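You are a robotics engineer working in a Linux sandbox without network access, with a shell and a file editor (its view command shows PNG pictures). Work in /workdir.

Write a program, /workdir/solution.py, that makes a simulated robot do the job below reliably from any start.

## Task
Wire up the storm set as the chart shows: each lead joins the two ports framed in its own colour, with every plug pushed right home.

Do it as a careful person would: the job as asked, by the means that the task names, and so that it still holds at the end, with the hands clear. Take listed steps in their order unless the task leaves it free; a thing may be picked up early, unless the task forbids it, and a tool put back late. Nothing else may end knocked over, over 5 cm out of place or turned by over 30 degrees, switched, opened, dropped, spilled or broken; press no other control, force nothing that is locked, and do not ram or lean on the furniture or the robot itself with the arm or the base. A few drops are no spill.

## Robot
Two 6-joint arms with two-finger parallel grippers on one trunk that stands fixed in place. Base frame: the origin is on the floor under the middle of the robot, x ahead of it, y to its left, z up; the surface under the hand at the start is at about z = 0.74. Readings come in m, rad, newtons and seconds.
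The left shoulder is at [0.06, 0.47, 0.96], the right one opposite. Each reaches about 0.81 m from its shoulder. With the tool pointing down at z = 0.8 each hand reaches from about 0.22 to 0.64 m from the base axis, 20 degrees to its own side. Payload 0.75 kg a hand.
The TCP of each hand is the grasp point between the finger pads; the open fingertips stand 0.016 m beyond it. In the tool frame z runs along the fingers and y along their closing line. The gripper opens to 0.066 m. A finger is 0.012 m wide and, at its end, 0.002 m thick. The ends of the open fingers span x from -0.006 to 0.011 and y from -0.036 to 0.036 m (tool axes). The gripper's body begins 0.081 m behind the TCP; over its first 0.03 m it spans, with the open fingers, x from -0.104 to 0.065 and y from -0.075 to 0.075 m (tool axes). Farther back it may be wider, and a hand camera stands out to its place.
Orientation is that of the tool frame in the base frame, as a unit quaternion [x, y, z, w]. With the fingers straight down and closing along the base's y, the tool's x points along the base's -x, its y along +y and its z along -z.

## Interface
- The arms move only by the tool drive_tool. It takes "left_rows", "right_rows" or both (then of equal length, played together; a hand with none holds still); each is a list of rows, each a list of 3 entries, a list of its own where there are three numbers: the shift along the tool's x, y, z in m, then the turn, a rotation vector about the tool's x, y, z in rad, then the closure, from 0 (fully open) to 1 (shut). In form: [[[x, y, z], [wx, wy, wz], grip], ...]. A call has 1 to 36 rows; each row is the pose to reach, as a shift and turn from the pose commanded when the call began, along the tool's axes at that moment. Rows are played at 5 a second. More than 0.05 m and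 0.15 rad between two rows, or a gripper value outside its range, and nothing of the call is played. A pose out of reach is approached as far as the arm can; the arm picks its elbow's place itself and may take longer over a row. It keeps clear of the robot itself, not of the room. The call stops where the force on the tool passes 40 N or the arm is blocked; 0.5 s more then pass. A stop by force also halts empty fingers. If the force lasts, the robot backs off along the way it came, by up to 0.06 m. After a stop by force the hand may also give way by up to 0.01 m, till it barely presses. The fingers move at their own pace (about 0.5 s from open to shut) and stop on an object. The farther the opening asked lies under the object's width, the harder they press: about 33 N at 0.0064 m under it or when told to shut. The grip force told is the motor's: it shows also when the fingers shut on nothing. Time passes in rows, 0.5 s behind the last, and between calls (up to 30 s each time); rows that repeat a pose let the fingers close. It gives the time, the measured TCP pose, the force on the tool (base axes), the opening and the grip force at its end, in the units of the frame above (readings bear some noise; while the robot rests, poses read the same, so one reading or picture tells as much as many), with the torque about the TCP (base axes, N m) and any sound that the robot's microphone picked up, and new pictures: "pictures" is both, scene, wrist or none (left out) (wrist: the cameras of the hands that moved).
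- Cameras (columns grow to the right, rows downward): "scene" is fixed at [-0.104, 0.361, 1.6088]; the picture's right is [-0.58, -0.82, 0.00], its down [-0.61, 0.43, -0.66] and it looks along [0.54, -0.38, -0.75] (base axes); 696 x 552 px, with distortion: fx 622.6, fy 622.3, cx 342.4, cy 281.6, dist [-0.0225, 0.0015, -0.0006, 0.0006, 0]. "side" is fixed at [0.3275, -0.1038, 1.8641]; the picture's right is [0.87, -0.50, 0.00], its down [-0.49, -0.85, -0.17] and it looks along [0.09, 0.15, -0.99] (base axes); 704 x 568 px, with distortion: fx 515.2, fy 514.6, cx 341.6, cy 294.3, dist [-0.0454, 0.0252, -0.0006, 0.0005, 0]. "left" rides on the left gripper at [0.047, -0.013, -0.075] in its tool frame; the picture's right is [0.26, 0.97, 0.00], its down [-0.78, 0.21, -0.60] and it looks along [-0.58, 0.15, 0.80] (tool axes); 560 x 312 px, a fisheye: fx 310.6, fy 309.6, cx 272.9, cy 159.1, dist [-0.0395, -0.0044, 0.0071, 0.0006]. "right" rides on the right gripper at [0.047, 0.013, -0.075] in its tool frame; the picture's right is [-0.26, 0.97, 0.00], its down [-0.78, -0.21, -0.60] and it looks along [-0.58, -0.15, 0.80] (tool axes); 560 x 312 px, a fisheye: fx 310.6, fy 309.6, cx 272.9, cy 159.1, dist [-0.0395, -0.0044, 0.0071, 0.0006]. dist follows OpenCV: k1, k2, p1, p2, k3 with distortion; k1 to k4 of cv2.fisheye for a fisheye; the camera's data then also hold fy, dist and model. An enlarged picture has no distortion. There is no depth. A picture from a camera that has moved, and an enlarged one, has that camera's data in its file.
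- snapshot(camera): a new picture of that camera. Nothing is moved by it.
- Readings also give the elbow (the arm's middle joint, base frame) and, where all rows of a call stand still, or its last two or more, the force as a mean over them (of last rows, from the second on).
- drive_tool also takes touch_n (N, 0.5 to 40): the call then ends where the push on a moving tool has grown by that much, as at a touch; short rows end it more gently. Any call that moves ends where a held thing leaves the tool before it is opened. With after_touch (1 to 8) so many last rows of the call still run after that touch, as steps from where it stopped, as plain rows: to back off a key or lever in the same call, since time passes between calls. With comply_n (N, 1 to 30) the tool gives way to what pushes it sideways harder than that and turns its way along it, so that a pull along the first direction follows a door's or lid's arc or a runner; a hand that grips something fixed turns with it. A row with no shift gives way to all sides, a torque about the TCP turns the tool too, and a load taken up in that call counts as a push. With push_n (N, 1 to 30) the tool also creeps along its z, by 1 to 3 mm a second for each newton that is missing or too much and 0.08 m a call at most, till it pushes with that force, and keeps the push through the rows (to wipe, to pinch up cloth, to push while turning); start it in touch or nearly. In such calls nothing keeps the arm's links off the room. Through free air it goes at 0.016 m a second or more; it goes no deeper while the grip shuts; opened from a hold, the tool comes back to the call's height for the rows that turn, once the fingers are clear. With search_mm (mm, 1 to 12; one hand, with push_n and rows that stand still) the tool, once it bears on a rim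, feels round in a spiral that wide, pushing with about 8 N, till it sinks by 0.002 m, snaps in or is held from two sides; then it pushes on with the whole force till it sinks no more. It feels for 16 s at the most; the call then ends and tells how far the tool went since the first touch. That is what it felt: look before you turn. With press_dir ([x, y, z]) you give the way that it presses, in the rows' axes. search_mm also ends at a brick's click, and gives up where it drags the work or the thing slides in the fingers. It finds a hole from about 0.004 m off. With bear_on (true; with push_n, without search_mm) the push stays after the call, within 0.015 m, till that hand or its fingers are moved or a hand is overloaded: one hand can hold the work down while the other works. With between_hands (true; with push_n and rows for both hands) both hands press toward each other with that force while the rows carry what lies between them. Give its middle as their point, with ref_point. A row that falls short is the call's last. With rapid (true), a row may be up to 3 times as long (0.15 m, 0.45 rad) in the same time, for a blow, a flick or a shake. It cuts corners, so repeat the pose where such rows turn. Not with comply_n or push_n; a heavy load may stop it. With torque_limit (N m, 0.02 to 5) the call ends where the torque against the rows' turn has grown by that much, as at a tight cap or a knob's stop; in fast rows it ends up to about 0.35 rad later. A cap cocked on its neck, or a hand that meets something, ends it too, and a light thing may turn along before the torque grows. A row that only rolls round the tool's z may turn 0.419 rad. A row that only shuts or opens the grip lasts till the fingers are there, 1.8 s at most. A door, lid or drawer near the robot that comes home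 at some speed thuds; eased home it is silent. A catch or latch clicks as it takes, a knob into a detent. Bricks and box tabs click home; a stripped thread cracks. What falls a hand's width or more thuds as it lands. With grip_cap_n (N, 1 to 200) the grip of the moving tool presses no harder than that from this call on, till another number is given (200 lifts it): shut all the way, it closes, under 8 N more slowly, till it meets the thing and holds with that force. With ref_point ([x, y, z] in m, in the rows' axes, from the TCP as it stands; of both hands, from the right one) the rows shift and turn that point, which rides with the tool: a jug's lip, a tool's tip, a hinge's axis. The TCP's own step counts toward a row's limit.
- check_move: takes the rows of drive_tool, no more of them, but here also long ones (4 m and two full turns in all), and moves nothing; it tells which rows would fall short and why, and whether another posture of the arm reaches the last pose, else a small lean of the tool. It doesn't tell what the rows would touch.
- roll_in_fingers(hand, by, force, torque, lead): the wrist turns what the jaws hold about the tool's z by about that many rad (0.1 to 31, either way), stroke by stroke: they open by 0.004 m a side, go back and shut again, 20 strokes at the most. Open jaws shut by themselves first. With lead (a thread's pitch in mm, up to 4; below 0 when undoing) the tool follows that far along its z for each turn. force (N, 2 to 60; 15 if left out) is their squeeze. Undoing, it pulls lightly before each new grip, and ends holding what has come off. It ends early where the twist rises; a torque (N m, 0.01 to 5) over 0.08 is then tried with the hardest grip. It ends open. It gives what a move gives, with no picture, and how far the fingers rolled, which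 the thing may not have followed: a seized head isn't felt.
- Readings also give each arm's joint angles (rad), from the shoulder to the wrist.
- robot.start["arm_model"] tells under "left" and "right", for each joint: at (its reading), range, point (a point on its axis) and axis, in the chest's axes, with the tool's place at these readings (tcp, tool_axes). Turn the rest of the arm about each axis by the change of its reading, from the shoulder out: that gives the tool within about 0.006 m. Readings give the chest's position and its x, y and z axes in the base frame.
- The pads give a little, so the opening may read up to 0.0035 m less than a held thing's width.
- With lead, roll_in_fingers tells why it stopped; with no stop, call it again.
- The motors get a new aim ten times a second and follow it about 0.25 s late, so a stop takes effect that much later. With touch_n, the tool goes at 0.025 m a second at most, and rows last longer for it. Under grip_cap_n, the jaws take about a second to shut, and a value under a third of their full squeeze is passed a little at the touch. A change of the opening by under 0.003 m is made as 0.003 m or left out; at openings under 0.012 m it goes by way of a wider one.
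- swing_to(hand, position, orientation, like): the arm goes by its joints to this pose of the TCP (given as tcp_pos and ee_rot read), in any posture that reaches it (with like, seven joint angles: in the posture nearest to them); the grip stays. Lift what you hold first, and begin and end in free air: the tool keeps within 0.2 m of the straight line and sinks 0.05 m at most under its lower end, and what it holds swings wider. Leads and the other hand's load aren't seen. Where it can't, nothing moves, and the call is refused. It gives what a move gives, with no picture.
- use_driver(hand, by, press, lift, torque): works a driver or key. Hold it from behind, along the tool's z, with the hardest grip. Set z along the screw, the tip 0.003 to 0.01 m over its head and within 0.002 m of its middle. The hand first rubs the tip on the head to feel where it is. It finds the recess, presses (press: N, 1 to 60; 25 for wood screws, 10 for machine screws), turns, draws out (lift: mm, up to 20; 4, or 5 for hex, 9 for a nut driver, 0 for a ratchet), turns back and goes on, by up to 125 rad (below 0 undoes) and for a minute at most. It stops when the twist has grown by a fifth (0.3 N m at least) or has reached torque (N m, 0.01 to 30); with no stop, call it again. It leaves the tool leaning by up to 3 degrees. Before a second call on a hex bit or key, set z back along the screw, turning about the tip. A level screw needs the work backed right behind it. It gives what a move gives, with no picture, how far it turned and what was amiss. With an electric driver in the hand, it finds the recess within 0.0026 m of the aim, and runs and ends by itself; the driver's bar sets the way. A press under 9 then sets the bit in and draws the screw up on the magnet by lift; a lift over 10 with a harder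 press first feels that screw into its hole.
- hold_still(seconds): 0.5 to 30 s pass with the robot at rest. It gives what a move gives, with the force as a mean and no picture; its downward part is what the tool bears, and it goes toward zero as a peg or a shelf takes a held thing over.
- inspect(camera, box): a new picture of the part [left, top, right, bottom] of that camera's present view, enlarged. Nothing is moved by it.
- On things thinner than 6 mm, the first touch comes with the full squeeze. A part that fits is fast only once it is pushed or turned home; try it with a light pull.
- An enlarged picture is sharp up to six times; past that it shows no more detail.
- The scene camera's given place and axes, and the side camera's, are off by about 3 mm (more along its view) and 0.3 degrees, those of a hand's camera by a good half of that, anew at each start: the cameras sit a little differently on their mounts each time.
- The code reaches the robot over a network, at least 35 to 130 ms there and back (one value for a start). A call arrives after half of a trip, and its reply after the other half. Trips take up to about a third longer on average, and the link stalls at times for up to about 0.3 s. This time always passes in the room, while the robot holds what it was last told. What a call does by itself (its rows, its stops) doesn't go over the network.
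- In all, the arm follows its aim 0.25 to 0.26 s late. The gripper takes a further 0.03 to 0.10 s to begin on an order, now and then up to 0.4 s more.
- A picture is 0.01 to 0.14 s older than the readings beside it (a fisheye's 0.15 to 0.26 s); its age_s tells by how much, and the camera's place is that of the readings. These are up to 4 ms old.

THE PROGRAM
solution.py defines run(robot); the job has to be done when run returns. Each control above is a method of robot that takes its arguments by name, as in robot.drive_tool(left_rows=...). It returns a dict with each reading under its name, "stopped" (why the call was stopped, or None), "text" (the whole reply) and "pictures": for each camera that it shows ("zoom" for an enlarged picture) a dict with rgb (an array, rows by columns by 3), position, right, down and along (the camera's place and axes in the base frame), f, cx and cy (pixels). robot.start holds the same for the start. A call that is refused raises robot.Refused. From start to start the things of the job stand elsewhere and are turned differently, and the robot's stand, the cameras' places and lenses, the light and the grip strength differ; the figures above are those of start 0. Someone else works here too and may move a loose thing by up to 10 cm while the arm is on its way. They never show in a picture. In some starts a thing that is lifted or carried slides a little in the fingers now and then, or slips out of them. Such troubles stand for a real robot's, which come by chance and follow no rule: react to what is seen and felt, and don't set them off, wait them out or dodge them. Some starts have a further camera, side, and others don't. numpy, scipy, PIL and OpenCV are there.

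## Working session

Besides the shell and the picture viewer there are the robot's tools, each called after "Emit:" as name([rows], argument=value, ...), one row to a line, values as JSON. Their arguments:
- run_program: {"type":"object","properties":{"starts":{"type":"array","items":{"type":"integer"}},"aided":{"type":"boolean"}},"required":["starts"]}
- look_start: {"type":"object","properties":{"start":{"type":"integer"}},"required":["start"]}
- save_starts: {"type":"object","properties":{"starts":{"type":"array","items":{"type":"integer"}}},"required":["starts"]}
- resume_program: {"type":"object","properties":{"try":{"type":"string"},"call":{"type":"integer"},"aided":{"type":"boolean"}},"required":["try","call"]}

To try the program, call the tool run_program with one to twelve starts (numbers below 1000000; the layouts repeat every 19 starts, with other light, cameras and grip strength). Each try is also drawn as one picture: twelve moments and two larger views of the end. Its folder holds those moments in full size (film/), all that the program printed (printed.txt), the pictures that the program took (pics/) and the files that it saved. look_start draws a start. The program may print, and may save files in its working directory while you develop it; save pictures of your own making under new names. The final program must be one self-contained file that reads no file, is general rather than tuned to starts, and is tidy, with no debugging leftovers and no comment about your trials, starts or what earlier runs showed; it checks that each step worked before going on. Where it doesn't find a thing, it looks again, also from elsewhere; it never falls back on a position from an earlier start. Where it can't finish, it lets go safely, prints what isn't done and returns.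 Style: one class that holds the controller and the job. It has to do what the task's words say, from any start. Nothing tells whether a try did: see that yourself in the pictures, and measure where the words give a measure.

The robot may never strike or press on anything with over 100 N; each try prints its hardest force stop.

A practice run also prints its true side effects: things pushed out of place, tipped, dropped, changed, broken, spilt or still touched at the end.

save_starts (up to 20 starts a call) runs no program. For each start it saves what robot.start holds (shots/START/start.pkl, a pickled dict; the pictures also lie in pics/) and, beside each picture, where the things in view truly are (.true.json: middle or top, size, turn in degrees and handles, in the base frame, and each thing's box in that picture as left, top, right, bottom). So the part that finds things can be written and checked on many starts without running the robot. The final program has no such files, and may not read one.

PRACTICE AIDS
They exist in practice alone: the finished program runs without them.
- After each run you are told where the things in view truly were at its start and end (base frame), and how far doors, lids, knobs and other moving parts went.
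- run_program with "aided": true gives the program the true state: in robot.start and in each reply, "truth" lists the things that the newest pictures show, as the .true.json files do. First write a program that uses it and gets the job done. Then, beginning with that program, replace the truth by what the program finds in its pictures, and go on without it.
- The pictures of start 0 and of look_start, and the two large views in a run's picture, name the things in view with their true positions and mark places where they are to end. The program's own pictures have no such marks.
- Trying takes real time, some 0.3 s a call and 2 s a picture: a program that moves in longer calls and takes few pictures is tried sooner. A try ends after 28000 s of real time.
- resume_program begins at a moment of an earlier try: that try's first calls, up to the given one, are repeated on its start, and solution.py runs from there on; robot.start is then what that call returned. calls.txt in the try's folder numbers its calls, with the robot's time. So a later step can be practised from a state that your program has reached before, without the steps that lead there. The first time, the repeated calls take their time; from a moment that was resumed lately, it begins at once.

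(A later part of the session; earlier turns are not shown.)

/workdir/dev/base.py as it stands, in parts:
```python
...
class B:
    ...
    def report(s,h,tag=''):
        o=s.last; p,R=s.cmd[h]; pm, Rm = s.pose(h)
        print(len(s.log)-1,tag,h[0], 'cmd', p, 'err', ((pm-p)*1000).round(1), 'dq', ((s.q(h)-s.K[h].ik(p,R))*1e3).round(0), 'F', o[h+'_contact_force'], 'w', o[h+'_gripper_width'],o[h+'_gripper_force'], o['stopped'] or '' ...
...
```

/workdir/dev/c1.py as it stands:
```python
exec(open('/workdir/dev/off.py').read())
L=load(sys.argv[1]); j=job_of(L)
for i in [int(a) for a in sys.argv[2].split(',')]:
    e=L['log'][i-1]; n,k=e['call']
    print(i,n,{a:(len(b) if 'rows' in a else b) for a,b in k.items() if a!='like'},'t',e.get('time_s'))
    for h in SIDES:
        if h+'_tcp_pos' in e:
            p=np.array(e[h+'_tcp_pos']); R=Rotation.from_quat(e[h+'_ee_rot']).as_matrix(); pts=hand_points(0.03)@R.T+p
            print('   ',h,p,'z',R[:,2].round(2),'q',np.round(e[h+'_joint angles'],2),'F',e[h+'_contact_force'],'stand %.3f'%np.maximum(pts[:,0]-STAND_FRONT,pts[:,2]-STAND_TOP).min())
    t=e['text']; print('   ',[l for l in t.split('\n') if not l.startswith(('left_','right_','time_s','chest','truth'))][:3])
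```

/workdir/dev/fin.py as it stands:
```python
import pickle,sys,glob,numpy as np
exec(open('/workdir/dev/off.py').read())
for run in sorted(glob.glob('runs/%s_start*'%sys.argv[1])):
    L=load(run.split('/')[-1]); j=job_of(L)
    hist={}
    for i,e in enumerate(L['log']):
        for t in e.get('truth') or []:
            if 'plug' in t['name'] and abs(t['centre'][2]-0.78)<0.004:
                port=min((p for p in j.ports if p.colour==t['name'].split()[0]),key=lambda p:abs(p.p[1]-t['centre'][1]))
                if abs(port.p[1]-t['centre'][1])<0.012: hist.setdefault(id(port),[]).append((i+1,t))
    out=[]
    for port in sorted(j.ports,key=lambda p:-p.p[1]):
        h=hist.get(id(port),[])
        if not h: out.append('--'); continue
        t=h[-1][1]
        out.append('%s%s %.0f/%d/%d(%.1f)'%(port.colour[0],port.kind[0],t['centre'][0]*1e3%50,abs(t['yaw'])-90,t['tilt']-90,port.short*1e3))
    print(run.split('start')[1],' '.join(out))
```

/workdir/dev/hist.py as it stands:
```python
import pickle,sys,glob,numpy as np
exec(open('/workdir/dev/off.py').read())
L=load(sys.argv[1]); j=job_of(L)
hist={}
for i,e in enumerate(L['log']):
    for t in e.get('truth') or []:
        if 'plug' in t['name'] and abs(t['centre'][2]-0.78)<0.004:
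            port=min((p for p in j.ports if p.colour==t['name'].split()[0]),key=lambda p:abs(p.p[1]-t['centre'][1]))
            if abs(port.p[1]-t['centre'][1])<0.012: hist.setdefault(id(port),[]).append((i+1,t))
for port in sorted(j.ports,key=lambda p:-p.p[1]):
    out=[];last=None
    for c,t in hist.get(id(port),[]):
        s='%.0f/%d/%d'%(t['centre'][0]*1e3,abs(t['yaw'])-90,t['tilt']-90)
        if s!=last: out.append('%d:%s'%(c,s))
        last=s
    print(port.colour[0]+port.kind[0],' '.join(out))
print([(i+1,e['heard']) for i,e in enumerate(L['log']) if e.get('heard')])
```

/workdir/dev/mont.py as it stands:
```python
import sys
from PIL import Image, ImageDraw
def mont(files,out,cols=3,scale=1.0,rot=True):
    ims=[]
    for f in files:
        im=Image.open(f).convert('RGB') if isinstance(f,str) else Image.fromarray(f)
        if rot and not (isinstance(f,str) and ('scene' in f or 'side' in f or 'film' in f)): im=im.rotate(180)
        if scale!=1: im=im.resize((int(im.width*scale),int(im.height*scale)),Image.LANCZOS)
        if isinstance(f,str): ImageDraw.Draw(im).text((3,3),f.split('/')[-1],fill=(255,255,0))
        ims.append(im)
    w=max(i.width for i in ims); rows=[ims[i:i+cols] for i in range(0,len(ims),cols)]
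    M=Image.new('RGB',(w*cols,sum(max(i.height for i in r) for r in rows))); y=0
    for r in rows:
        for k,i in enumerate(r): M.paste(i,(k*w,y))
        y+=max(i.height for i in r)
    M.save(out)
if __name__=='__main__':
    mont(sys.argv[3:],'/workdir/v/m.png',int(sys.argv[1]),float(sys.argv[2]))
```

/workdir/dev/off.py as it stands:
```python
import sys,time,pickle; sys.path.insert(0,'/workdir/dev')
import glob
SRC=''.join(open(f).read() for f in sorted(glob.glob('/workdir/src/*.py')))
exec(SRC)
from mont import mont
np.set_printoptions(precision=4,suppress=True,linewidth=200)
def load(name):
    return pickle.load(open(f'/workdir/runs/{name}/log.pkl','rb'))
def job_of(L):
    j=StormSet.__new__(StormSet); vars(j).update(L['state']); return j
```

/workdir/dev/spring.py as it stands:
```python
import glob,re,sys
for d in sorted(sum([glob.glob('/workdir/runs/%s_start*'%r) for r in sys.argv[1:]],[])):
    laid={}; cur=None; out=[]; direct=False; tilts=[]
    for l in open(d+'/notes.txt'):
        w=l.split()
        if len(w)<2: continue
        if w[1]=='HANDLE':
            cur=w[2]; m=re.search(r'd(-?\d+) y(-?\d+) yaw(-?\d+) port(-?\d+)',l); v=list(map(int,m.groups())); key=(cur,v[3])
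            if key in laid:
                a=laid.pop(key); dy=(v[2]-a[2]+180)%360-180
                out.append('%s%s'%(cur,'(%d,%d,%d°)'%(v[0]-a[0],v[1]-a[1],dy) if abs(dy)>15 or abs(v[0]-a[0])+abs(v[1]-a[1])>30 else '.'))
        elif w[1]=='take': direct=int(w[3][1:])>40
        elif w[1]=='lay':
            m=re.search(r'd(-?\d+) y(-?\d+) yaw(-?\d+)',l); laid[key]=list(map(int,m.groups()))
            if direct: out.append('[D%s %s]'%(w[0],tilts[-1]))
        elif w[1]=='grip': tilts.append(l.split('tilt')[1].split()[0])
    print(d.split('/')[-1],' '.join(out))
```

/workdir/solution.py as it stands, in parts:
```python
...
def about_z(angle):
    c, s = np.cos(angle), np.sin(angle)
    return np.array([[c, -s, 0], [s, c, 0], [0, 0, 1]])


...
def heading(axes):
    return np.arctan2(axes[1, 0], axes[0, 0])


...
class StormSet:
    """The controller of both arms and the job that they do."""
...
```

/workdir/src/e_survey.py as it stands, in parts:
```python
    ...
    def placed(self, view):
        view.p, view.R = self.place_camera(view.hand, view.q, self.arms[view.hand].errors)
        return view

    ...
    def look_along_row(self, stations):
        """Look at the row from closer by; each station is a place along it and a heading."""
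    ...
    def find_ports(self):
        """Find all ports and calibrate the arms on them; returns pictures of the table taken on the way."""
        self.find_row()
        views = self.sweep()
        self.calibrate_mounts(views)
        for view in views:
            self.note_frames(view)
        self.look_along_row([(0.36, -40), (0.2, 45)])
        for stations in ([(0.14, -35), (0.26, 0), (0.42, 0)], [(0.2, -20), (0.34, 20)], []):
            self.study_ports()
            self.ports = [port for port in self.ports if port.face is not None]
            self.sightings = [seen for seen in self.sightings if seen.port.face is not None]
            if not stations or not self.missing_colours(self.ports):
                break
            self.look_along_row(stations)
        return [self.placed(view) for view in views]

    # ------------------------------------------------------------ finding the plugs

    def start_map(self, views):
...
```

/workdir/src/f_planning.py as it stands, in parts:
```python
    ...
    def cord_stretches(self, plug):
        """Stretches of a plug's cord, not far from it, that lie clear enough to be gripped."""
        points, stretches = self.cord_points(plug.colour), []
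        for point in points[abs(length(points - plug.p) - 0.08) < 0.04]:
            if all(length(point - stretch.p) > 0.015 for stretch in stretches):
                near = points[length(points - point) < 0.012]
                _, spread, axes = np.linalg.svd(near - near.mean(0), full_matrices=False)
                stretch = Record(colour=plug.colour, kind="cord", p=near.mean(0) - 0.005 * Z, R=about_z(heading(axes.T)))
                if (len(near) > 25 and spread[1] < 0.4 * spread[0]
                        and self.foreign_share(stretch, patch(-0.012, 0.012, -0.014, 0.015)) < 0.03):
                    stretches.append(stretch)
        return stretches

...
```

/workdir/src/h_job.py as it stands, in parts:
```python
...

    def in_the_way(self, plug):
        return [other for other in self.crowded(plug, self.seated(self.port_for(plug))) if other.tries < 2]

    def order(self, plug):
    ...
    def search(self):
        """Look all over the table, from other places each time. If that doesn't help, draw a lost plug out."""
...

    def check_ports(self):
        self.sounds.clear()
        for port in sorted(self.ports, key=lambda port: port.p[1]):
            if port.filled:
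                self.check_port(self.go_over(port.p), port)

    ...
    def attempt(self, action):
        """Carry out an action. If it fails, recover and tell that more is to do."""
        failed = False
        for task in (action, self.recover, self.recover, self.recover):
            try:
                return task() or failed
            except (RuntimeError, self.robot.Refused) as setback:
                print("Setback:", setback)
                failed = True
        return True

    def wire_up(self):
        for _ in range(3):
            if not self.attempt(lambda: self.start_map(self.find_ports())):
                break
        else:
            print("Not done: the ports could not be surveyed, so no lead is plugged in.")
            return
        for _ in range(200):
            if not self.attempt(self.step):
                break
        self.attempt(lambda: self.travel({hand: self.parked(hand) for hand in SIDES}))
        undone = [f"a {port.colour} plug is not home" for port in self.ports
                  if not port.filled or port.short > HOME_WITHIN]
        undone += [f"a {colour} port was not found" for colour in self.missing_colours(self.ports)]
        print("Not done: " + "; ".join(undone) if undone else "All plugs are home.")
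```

```bash
cd /workdir; python3 dev/sum.py 015; python3 dev/fin.py 015; python3 dev/spring.py 015 | grep -o "^[0-9_a-z]*\|\[D[^]]*\]" | tr '\n' ' '; echo; python3 dev/hist.py 015_start30 | cut -c1-260
```

```text
19:  yrN> yr+ rr+ yrC[109 DRAG] yr+ rr+ wf/bf> bfN> wf+ bf> bf> bf+ gf+ wrCc[305 DRAG] wrC[317 DRAG] br+ gr+ wr+ CHECK | real 2422 time 582
20:  yrN> yr+ rr+ wfN> wf+ bf+ gf+ wrCc[198 DRAG] wr[226 NOSNAP][235 NOSNAP]> wr+ br+ gr+ yrCc[319 DRAG] yr+ rr+ CHECK | real 2311 time 521
21:  wf> rr> rr+ gf+ wf[137 NOSNAP]+ rr+ yr+ yr+ bf+ wr+ br+ gr+ CHECK | real 2168 time 453
22:  yr+ wfN> wf> wf+ bf> bf+ gf+ wr+ br+ gr+ yr+ rr+ rr+ CHECK | real 2131 time 487
24:  wf> wf+ yr+ bf+ wr+ br+ rr+ Syr gf> gf+ gr+ yr/rrC[284 DRAG] rr+ Syr yr+ CHECK | real 2294 time 522
25:  wf> wfg> wf[90 NOSNAP]> wf+ yr> yr+ gf+ bfC> bf> bfc> bf[249 NOSNAP]+ wrC[267 DRAG] gr+ wr+ br+ yr/rrN> rr+ rr/yr> yr+ rr+ CHECK | real 2654 time 659
26:  gf+ wfN> wf[97 NOSNAP][106 NOSNAP]+ yr> yr+ bf+ rr+ wr+ brc> br+ gr+ rr+ yr> yr+ CHECK | real 2375 time 534
29:  wf> wf+ bf+ gf+ rr/yrN>[145 REACH][145 a pose was out of reach] wr+ br+ gr+ yr/rr> Syr yr+ rr+ rrCc[299 DRAG] rr+ Syr Syr[360 DRAG] Syr yr+ CHECK | real 2441 time 572
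30:  wfN> bfN> bf+ rr> rr+ gf/wfC> wf(160 [12.8] ASKEW ON EDGE)g> wf+ gf+ wr[233 NOSNAP]+ br+ gr+ rr/yr> yr> yr+ yr+ rr+ CHECK | real 2490 time 583
32:  yr+ bf/wf> wfN> wf+ bf> bf+ wr+ br+ gf+ gr+ yr/rr> rr+ yr+ rr+ CHECK | real 2167 time 506
35:  yr+ rr+ bf/wf> wfN> wf> wf+ bf> bf[197 NOSNAP]+ gf> gf[249 NOSNAP]+ wr+ br+ gr+ yr/rrCc[342 DRAG] rr/yrCc[354 DRAG] yr+ rr+ CHECK | real 2551 time 574
36:  yr+ yrN> yr+ rr+ bf/wf> wfN> bfc> bf+ wf+ gf+ rr+ wr/brC[274 DRAG] wr/brCc[286 DRAG][291 the white cord is not between the fingers] br+ gr+ wrCc[345 DRAG] wr+ CHECK | real 2346 time 560
19 yr 11/0/0(0.8) yr 11/0/0(0.2) rr 11/0/0(0.6) rr 11/0/0(0.6) wf 11/0/0(0.7) bf 11/0/0(0.9) gf 10/0/0(1.0) wr 11/0/0(0.0) br 11/0/0(0.4) gr 10/0/-1(0.6)
20 yr 11/0/-1(1.0) yr 11/0/0(0.5) rr 11/0/0(0.3) rr 11/0/0(0.8) wf 10/0/0(0.7) bf 10/0/0(0.9) gf 10/0/0(0.6) wr 11/-1/-1(0.2) br 11/0/-1(0.4) gr 11/0/-1(0.5)
21 yr 11/0/0(0.8) yr 11/0/-1(0.4) rr 11/0/0(0.2) rr 11/0/0(0.6) wf 10/0/0(0.2) bf 10/0/0(0.8) gf 10/0/0(0.7) wr 11/0/0(0.2) br 11/0/-1(0.6) gr 11/0/-1(0.5)
22 yr 11/0/0(0.6) yr 11/0/0(0.2) rr 11/0/0(0.2) rr 11/0/0(0.5) wf 10/-1/0(0.5) bf 10/0/0(0.3) gf 10/0/0(0.3) wr 11/0/-1(0.1) br 11/0/0(0.1) gr 11/0/0(0.3)
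24 yr 11/0/0(0.5) yr 11/0/0(0.1) rr 11/0/0(0.1) rr 11/0/0(0.9) wf 10/0/1(0.4) bf 10/0/0(0.4) gf 11/0/0(0.4) wr 11/0/0(0.2) br 11/0/-1(0.5) gr 11/0/0(0.6)
25 yr 11/0/0(0.7) yr 11/0/0(0.1) rr 11/0/0(0.5) rr 11/0/0(0.5) wf 10/0/0(0.5) bf 10/0/0(0.4) gf 10/0/0(0.5) wr 11/-1/0(0.0) br 11/0/-1(0.6) gr 11/0/0(0.3)
26 yr 11/0/0(0.8) yr 11/0/0(0.0) rr 11/0/0(0.6) rr 11/0/0(0.7) wf 10/0/0(0.7) bf 10/-1/0(1.2) gf 10/-1/0(0.6) wr 11/0/0(0.1) br 11/0/0(0.3) gr 11/0/-1(0.5)
29 yr 11/1/0(1.2) yr 11/0/0(0.2) rr 11/0/0(0.3) rr 11/-1/0(0.4) wf 10/0/0(0.3) bf 10/0/0(0.9) gf 10/0/0(0.3) wr 11/0/-1(0.1) br 11/0/-1(0.3) gr 11/0/0(0.1)
30 yr 11/0/0(0.9) yr 11/0/0(0.1) rr 11/0/0(0.3) rr 11/0/0(0.6) wf 10/0/1(0.3) bf 10/0/0(1.2) gf 10/0/0(0.7) wr 11/0/0(0.0) br 11/0/0(0.3) gr 11/0/0(0.5)
32 yr 11/0/0(0.8) yr 11/0/0(0.0) rr 11/0/0(0.5) rr 11/0/0(0.7) wf 10/0/0(0.8) bf 10/0/0(0.5) gf 10/0/0(0.5) wr 11/-1/1(0.3) br 11/0/1(0.2) gr 11/0/0(0.2)
35 yr 11/0/0(0.8) yr 11/-1/0(0.2) rr 11/0/0(0.3) rr 11/0/-1(0.6) wf 10/-1/0(0.4) bf 10/0/0(0.5) gf 10/-1/0(1.2) wr 11/0/0(0.2) br 11/-1/0(0.4) gr 11/0/0(0.7)
36 yr 11/0/0(0.8) yr 11/0/0(0.3) rr 11/0/0(0.5) rr 11/0/0(0.4) wf 10/0/0(0.4) bf 10/0/0(0.3) gf 10/0/0(0.5) wr 11/-1/0(0.2) br 11/0/0(0.5) gr 11/0/-1(0.7)
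015_start19 015_start20 [D238 30.4] 015_start21 015_start22 015_start24 015_start25 [D93 41.9] 015_start26 015_start29 015_start30 [D161 45.0] 015_start32 [D130 27.4] 015_start35 [D226 32.3] 015_start36 
yr 336:432/-1/0 338:441/0/0 340:444/0/0 341:447/0/0 342:451/0/0 343:453/0/0 344:455/0/0 345:456/0/0 346:460/0/0 347:461/0/0
yr 361:430/1/0 363:442/0/-1 365:445/0/0 366:449/0/0 367:451/0/-1 368:453/0/0 369:455/0/0 370:456/0/0 371:461/0/0
rr 107:386/79/-1 386:433/0/0 388:443/1/0 390:446/0/0 391:448/0/0 392:451/0/0 393:453/0/0 394:456/0/0 395:461/0/0
rr 121:432/0/2 123:443/0/0 125:445/1/0 126:447/0/0 127:451/0/0 128:452/0/0 129:455/1/0 130:457/1/0 131:461/1/-1 132:461/0/-1 133:461/0/0
wf 160:292/31/0 174:365/80/1 176:434/0/0 178:444/0/0 180:447/0/0 181:450/0/1 182:452/0/3 184:454/0/3 185:456/0/2 186:460/0/2 222:460/0/1
bf 80:435/0/1 82:444/0/0 84:446/0/0 85:449/0/-1 86:452/0/0 87:453/0/0 88:454/0/-1 89:456/0/-1 90:460/-1/-1 91:460/0/-1 93:460/0/0
gf 199:325/-66/0 201:432/-1/0 203:444/0/0 205:447/0/0 206:449/0/0 207:451/0/0 208:452/0/-1 209:455/0/-1 210:459/0/-1 211:460/0/-1 224:460/0/0
wr 225:432/0/0 227:443/1/-1 229:451/2/0 230:453/2/2 231:454/2/2 232:454/1/3 233:456/1/4 234:438/1/5 236:447/1/1 238:446/1/-1 239:450/0/-1 240:452/1/-1 241:453/1/-1 242:455/1/-1 243:456/1/-1 244:461/1/-1 246:461/0/-1 282:461/0/0
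br 259:430/-2/1 261:441/0/-1 263:445/-1/-1 264:448/-1/-1 265:451/-1/-1 266:454/0/-1 267:456/0/-1 268:460/-1/-1 269:461/0/0 270:461/1/0 271:461/0/0
gr 283:431/0/1 285:441/-1/-1 287:445/-1/-1 288:448/-1/-1 289:451/-1/-1 290:453/-1/-1 291:456/-1/-1 292:459/-1/-1 293:461/-1/-1 294:461/0/0
[(90, 'snap'), (131, 'snap'), (186, 'snap'), (210, 'snap'), (244, 'snap'), (268, 'snap'), (293, 'snap'), (346, 'snap'), (371, 'snap'), (395, 'snap')]
```

View /workdir/runs/015_start30/film.png

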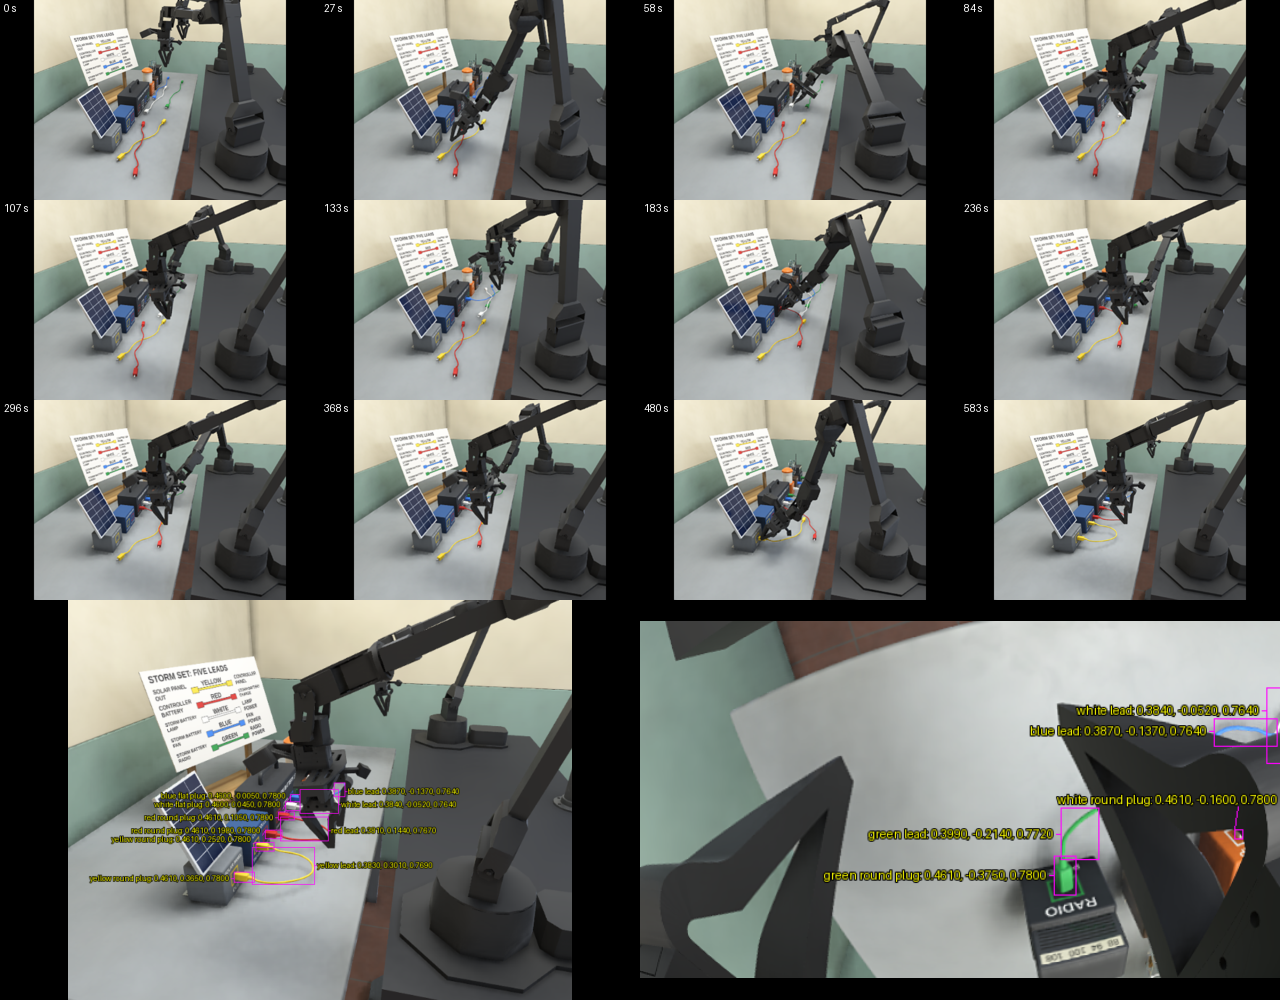

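```bash
cd /workdir && awk '$1>=124 && $1<=150' runs/015_start29/notes.txt | grep -v "steer\|at grasp\|port moved" | cut -c1-200; python3 dev/c1.py 015_start29 144,145,146 | cut -c1-300; awk '$1>=222 && $1<=400' runs/015_start29/notes.txt | grep -v "steer\|at grasp\|port moved\|grip" | cut -c1-200; python3 - <<'EOF'
exec(open('/workdir/dev/off.py').read())
L=load('015_start29')
print([(v.call,v.tag[:5],v.hand[0]) for v in L['views'] if 222<v.call<385])
last=None
for i,e in enumerate(L['log']):
    for t in e.get('truth') or []:
        if t['name']=='yellow round plug' and t['centre'][2]<0.775 and i>200:
            s=(tuple(t['centre']),t['yaw'],t['tilt'])
            if last is None or np.linalg.norm(np.array(s[0])-last[0])>0.01 and i%4==0: print(i+1,s); last=s
EOF
```

```text
128   short gf [0.4] n1 [0.4 -0.1 -0.1][0.7 -1.1 0.1] q0.89 z783.0
130 HANDLE rr for yr t172 d32 y333 yaw71 port194 try0 f0  
130   take left t15 r-36 b0 l0 c0.99 NECK
133     close n1 [-2.3 3.7 4.8][-0.4 0.4 -0.6] q0.94 z749.6
138     width [4.3] F [-2.4, 1.5, 4.0] want grip [-20.3 0.0 19.1]
139     lifted [4.2]  
139   lay at d119 y368 yaw71 c0.86
145       REACH ch, approached as far as the arm can: row 9 (row 9: the arm would meet the robot's body; short by 0.002 m and 0.122 rad)
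145 SETBACK a pose was out of reach ['go_over', 'bring', 'travel', 'follow', 'play', 'take_in']
144 drive_tool {'left_rows': 6} t 202.1
    left [0.3148 0.3586 0.7974] z [ 0.61  0.1  -0.78] q [ 0.78  0.18  0.    2.71 -1.87  0.56 -2.28] F [2.7, -2.3, -4.1] stand 0.017
    right [ 0.2796 -0.4297  0.9373] z [-0.1  -0.05 -0.99] q [ 0.21 -0.28  0.    2.3  -0.03  1.24  0.17] F [1.5, 0.7, -1.0] stand 0.092
    ["left joints allow a turn about the tool's z of: [0.698, -0.873]", 'head pan, tilt: [-0.206, 0.902]']
145 drive_tool {'left_rows': 36} t 204.5
    left [0.3096 0.3748 0.8441] z [ 0.66  0.25 -0.71] q [ 0.88  0.01  0.    2.7  -1.44  0.74 -1.7 ] F [-1.2, 3.8, 1.1] stand 0.019
    right [ 0.2796 -0.4297  0.9374] z [-0.1  -0.05 -0.99] q [ 0.21 -0.28  0.    2.3  -0.03  1.24  0.17] F [1.1, 0.0, -1.2] stand 0.092
    ["left hand out of reach, approached as far as the arm can: row 9 (row 9: the arm would meet the robot's body; short by 0.002 m and 0.122 rad)", "left joints allow a turn about the tool's z of: [1.222, -0.175]", 'head pan, tilt: [-0.206, 0.902]']
146 drive_tool {'left_rows': 34} t 211.9
    left [0.2678 0.4033 0.9457] z [-0.17 -0.03 -0.99] q [ 0.25 -0.28  0.    2.27  0.07  1.31  0.3 ] F [-0.2, 0.4, -2.8] stand 0.090
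    right [ 0.2793 -0.4295  0.9377] z [-0.1  -0.05 -0.99] q [ 0.21 -0.28  0.    2.3  -0.03  1.24  0.17] F [0.9, 0.9, -0.8] stand 0.092
    ["left joints allow a turn about the tool's z of: [3.316, -2.618]", 'head pan, tilt: [-0.206, 0.902]']
223 HANDLE yr for rr t309 d82 y187 yaw-69 port248 try0 f0  
223   take left t0 r6 b0 l0 c0.03 
225     close n1 [1.3 -2.8 5.1][0.2 -0.8 -1.6] q0.85 z750.0
229     lifted [12.9]  
230   lay at d106 y282 yaw-86 c1.57
237 search lost ['yr']
251 HANDLE yr  t345 d103 y283 yaw-83 port248 try1 f0  
251   take left t45 r-8 b0 l0 c0.54 
253     close n1 [3.6 -1.4 3.8][0.3 3.3 1.0] q0.95 z750.8
257     lifted [12.7]  
273   short yr [0.2] n5 [-0.1 0.2 0.2][-0.3 -0.5 -0.4] q0.90 z783.3
275 HANDLE rr  t380 d127 y74 yaw-90 port101 try0 f0  
275   take left t45 r0 b0 l0 c0.25 
277     close n1 [3.3 -2.6 8.0][0.0 -0.7 -1.1] q0.91 z750.0
281     lifted [12.9]  
297   short rr [1.1] n5 [1.0 -0.1 -0.2][-0.7 -0.6 0.3] q0.91 z783.8
299 HANDLE rr  t414 d109 y326 yaw75 port194 try1 f0 CORD COVERED
299   DRAG left t0 r0 at [-12.8 -64.8 13.0] by [-45.0 -77.9 0.0] c1.28
311 HANDLE rr  t432 d167 y275 yaw74 port194 try2 f0  
311   take left t45 r8 b0 l0 c0.08 
313     close n1 [-1.7 0.7 3.5][-0.2 0.5 1.2] q0.92 z750.1
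317     lifted [13.1]  
334   short rr [0.1] n5 [-0.1 -0.1 0.3][0.1 -0.3 -0.3] q0.89 z783.4
336 search lost ['yr']
348 search lost ['yr']
360   DRAG left t-15 r0 at [47.5 -13.6 8.3] by [68.9 57.9 0.0] c0.50
370 search lost ['yr']
384 HANDLE yr  t513 d219 y421 yaw126 port361 try2 f0  
384   take left t45 r15 b0 l0 c0.50 
386     close n1 [-1.2 1.4 6.1][-0.2 0.4 0.1] q0.88 z749.7
390     lifted [13.0]  
[(223, 'step', 'l'), (225, 'look_', 'l'), (230, 'handl', 'l'), (237, 'step', 'l'), (239, 'sweep', 'l'), (240, 'sweep', 'r'), (242, 'sweep', 'l'), (243, 'sweep', 'r'), (245, 'sweep', 'l'), (246, 'sweep', 'r'), (248, 'sweep', 'l'), (249, 'sweep', 'r'), (251, 'step', 'l'), (253, 'look_', 'l'), (260, 'sight', 'l'), (262, 'sight', 'l'), (273, 'check', 'l'), (275, 'step', 'l'), (277, 'look_', 'l'), (284, 'sight', 'l'), (286, 'sight', 'l'), (297, 'check', 'l'), (299, 'step', 'l'), (311, 'step', 'l'), (313, 'look_', 'l'), (320, 'sight', 'l'), (322, 'sight', 'l'), (334, 'check', 'l'), (336, 'step', 'l'), (338, 'sweep', 'l'), (339, 'sweep', 'r'), (341, 'sweep', 'l'), (342, 'sweep', 'r'), (344, 'sweep', 'l'), (345, 'sweep', 'r'), (347, 'sweep', 'l'), (348, 'sweep', 'r'), (350, 'sweep', 'l'), (351, 'sweep', 'r'), (353, 'sweep', 'l'), (354, 'sweep', 'r'), (356, 'sweep', 'l'), (357, 'sweep', 'r'), (359, 'sweep', 'l'), (360, 'sweep', 'r'), (372, 'sweep', 'l'), (373, 'sweep', 'r'), (375, 'sweep', 'l'), (376, 'sweep', 'r'), (378, 'sweep', 'l'), (379, 'sweep', 'r'), (381, 'sweep', 'l'), (382, 'sweep', 'r'), (384, 'step', 'l')]
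202 ((0.402, 0.459, 0.747), -40.0, 90)
205 ((0.389, 0.188, 0.747), -160.0, 90)
209 ((0.402, 0.459, 0.747), -40.0, 90)
209 ((0.389, 0.188, 0.747), -160.0, 90)
213 ((0.402, 0.459, 0.747), -40.0, 90)
213 ((0.389, 0.188, 0.747), -160.0, 90)
217 ((0.402, 0.459, 0.747), -40.0, 90)
217 ((0.389, 0.188, 0.747), -160.0, 90)
221 ((0.402, 0.459, 0.747), -40.0, 90)
221 ((0.389, 0.188, 0.747), -160.0, 90)
225 ((0.402, 0.459, 0.747), -40.0, 90)
225 ((0.389, 0.188, 0.747), -160.0, 90)
229 ((0.4, 0.459, 0.747), -33.0, 90)
233 ((0.44, 0.546, 0.747), -44.0, 90)
233 ((0.369, 0.286, 0.749), -175.0, 90)
237 ((0.44, 0.547, 0.747), -44.0, 90)
237 ((0.369, 0.285, 0.748), -171.0, 86)
241 ((0.44, 0.547, 0.747), -44.0, 90)
241 ((0.369, 0.285, 0.748), -171.0, 86)
245 ((0.44, 0.547, 0.747), -44.0, 90)
245 ((0.369, 0.285, 0.748), -171.0, 86)
249 ((0.44, 0.547, 0.747), -44.0, 90)
249 ((0.369, 0.285, 0.748), -171.0, 86)
253 ((0.44, 0.547, 0.747), -44.0, 90)
253 ((0.369, 0.285, 0.748), -171.0, 86)
257 ((0.45, 0.567, 0.747), -45.0, 90)
261 ((0.378, 0.472, 0.747), -18.0, 90)
305 ((0.288, 0.374, 0.747), -5.0, 90)
309 ((0.205, 0.354, 0.712), 67.0, 34)
369 ((0.256, 0.415, 0.747), 71.0, 90)
```

```bash
cd /workdir && python3 - <<'EOF'
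def sub(f,a,b):
    s=open(f).read(); assert s.count(a)==1,(f,a,s.count(a)); open(f,'w').write(s.replace(a,b))
sub('src/e_survey.py','''            self.look_along_row(stations)
        return [self.placed(view) for view in views]
''','''            self.look_along_row(stations)
        if not self.ports:
            raise RuntimeError("no port could be made out from close by")
        return [self.placed(view) for view in views]
''')
sub('src/h_job.py','''            except (RuntimeError, self.robot.Refused) as setback:''','''            except (RuntimeError, ValueError, cv2.error, self.robot.Refused) as setback:''')
sub('src/h_job.py','''    def wire_up(self):
''','''    def wire_up(self):
        """The whole job: survey the set, work until nothing is left to do, park the hands and report."""
''')
sub('src/h_job.py','''    def in_the_way(self, plug):
''','''    def in_the_way(self, plug):
        """The loose plugs that would be hard to get at once this one is in its port."""
''')
sub('src/h_job.py','''    def check_ports(self):
''','''    def check_ports(self):
        """Look at every plug that is held to be in its port."""
''')
EOF
cat > dev/final_run.py <<'EOF'


def run(robot):
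    StormSet(robot).wire_up()
EOF
cat > final.sh <<'EOF'
#!/bin/sh
cd /workdir && cat src/*.py dev/final_run.py > solution.py && wc -l solution.py
EOF
chmod +x final.sh && ./final.sh && python3 - <<'EOF'
import ast,re,collections
s=open('/workdir/solution.py').read(); t=ast.parse(s)
names=collections.Counter(re.findall(r'[A-Za-z_][A-Za-z_0-9]*',s))
defs=[n.name for n in ast.walk(t) if isinstance(n,(ast.FunctionDef,ast.ClassDef))]
consts=[x.id for n in t.body if isinstance(n,ast.Assign) for tg in n.targets for x in ast.walk(tg) if isinstance(x,ast.Name)]
print('unused',[d for d in defs+consts if names[d]<2])
for f in ast.walk(t):
    if isinstance(f,ast.FunctionDef):
        st={x.id for x in ast.walk(f) if isinstance(x,ast.Name) and isinstance(x.ctx,ast.Store)}|{a.arg for a in f.args.args}
        ld={x.id for x in ast.walk(f) if isinstance(x,ast.Name) and isinstance(x.ctx,ast.Load)}
        u=st-ld-{'_','self'}
        if u: print(f.name,u)
attrs=collections.Counter(n.attr for n in ast.walk(t) if isinstance(n,ast.Attribute) and isinstance(n.ctx,ast.Load))
kws={k.arg for n in ast.walk(t) if isinstance(n,ast.Call) and getattr(n.func,'id','') in('Record','altered') for k in n.keywords}
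print('unread fields',[k for k in kws if k and not attrs[k]])
print('long',[(i+1,len(l)) for i,l in enumerate(s.split('\n')) if len(l)>120])
print([l for l in s.split('\n') if re.search(r'open\(|truth|pickle|print\(|debug|TODO',l)])
print([l.strip() for l in s.split('\n') if '#' in l])
EOF
```

```text
1582 solution.py
unused ['run', '__init__']
unread fields []
long [(1211, 121)]
['                print("Setback:", setback)', '            print("Not done: the ports could not be surveyed, so no lead is plugged in.")', '        print("Not done: " + "; ".join(undone) if undone else "All plugs are home.")']
['# The robot (m, rad, N).', "# The storm set (m). A plug's x axis runs to its tip, a port's into its device.", '# The way of working (m, degrees).', '# ---------------------------------------------------------------- geometry', '# ---------------------------------------------------------------- pictures', '# ---------------------------------------------------------------- fitting outlines to edges', '# ---------------------------------------------------------------- ports', '# ---------------------------------------------------------------- plugs', '# ------------------------------------------------------------ moving the arms', '# ------------------------------------------------------------ where a hand can be', '# ------------------------------------------------------------ looking', '# ------------------------------------------------------------ finding the ports', '# ------------------------------------------------------------ finding the plugs', '# ------------------------------------------------------------ how the leads lie', '# ------------------------------------------------------------ planning', '# ------------------------------------------------------------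 handling a plug', '# ------------------------------------------------------------ plugging in', '# ------------------------------------------------------------ the job']
```

```bash
cd /workdir && sed -n 1211p solution.py && python3 - <<'EOF'
def sub(f,a,b):
    s=open(f).read(); assert s.count(a)==1,(f,a,s.count(a)); open(f,'w').write(s.replace(a,b))
sub('src/f_planning.py','''                stretch = Record(colour=plug.colour, kind="cord", p=near.mean(0) - 0.005 * Z, R=about_z(heading(axes.T)))
''','''                stretch = Record(colour=plug.colour, kind="cord", p=near.mean(0) - 0.005 * Z,
                                 R=about_z(heading(axes.T)))
''')
EOF
./final.sh && awk 'length>120' solution.py; python3 -c "import solution; print(solution.run)"; rm -rf __pycache__; timeout 300 python3 dev/mock.py 015_start24; md5sum solution.py
```

```text
                stretch = Record(colour=plug.colour, kind="cord", p=near.mean(0) - 0.005 * Z, R=about_z(heading(axes.T)))
1583 solution.py
<function run at 0x7facdd5359e0>
All plugs are home.
start24 cpu 10 t377 stand 0.005  wf54(r t0 r-18)->d100 wf100(r t45 r8)IN yr94(l t45 r0)IN bf140(r t45 r8)IN wr61(r t-15 r18)->d86 wr86(r t45 r-8)IN br128(r t45 r-8)IN gf207(r t0 r30 NECK)->d173 gf173(r t45 r0)IN gr194(r t42 r-22)IN yr/rr95(l t0 r0)->d139 rr171(l t45 r-8)IN rr/yr163(l t0 r6)->d164 yr139(l t45 r0)IN rr164(l t42 r8)IN
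b7da0c2c0d1172d8c2a1865ce323846a  solution.py
```

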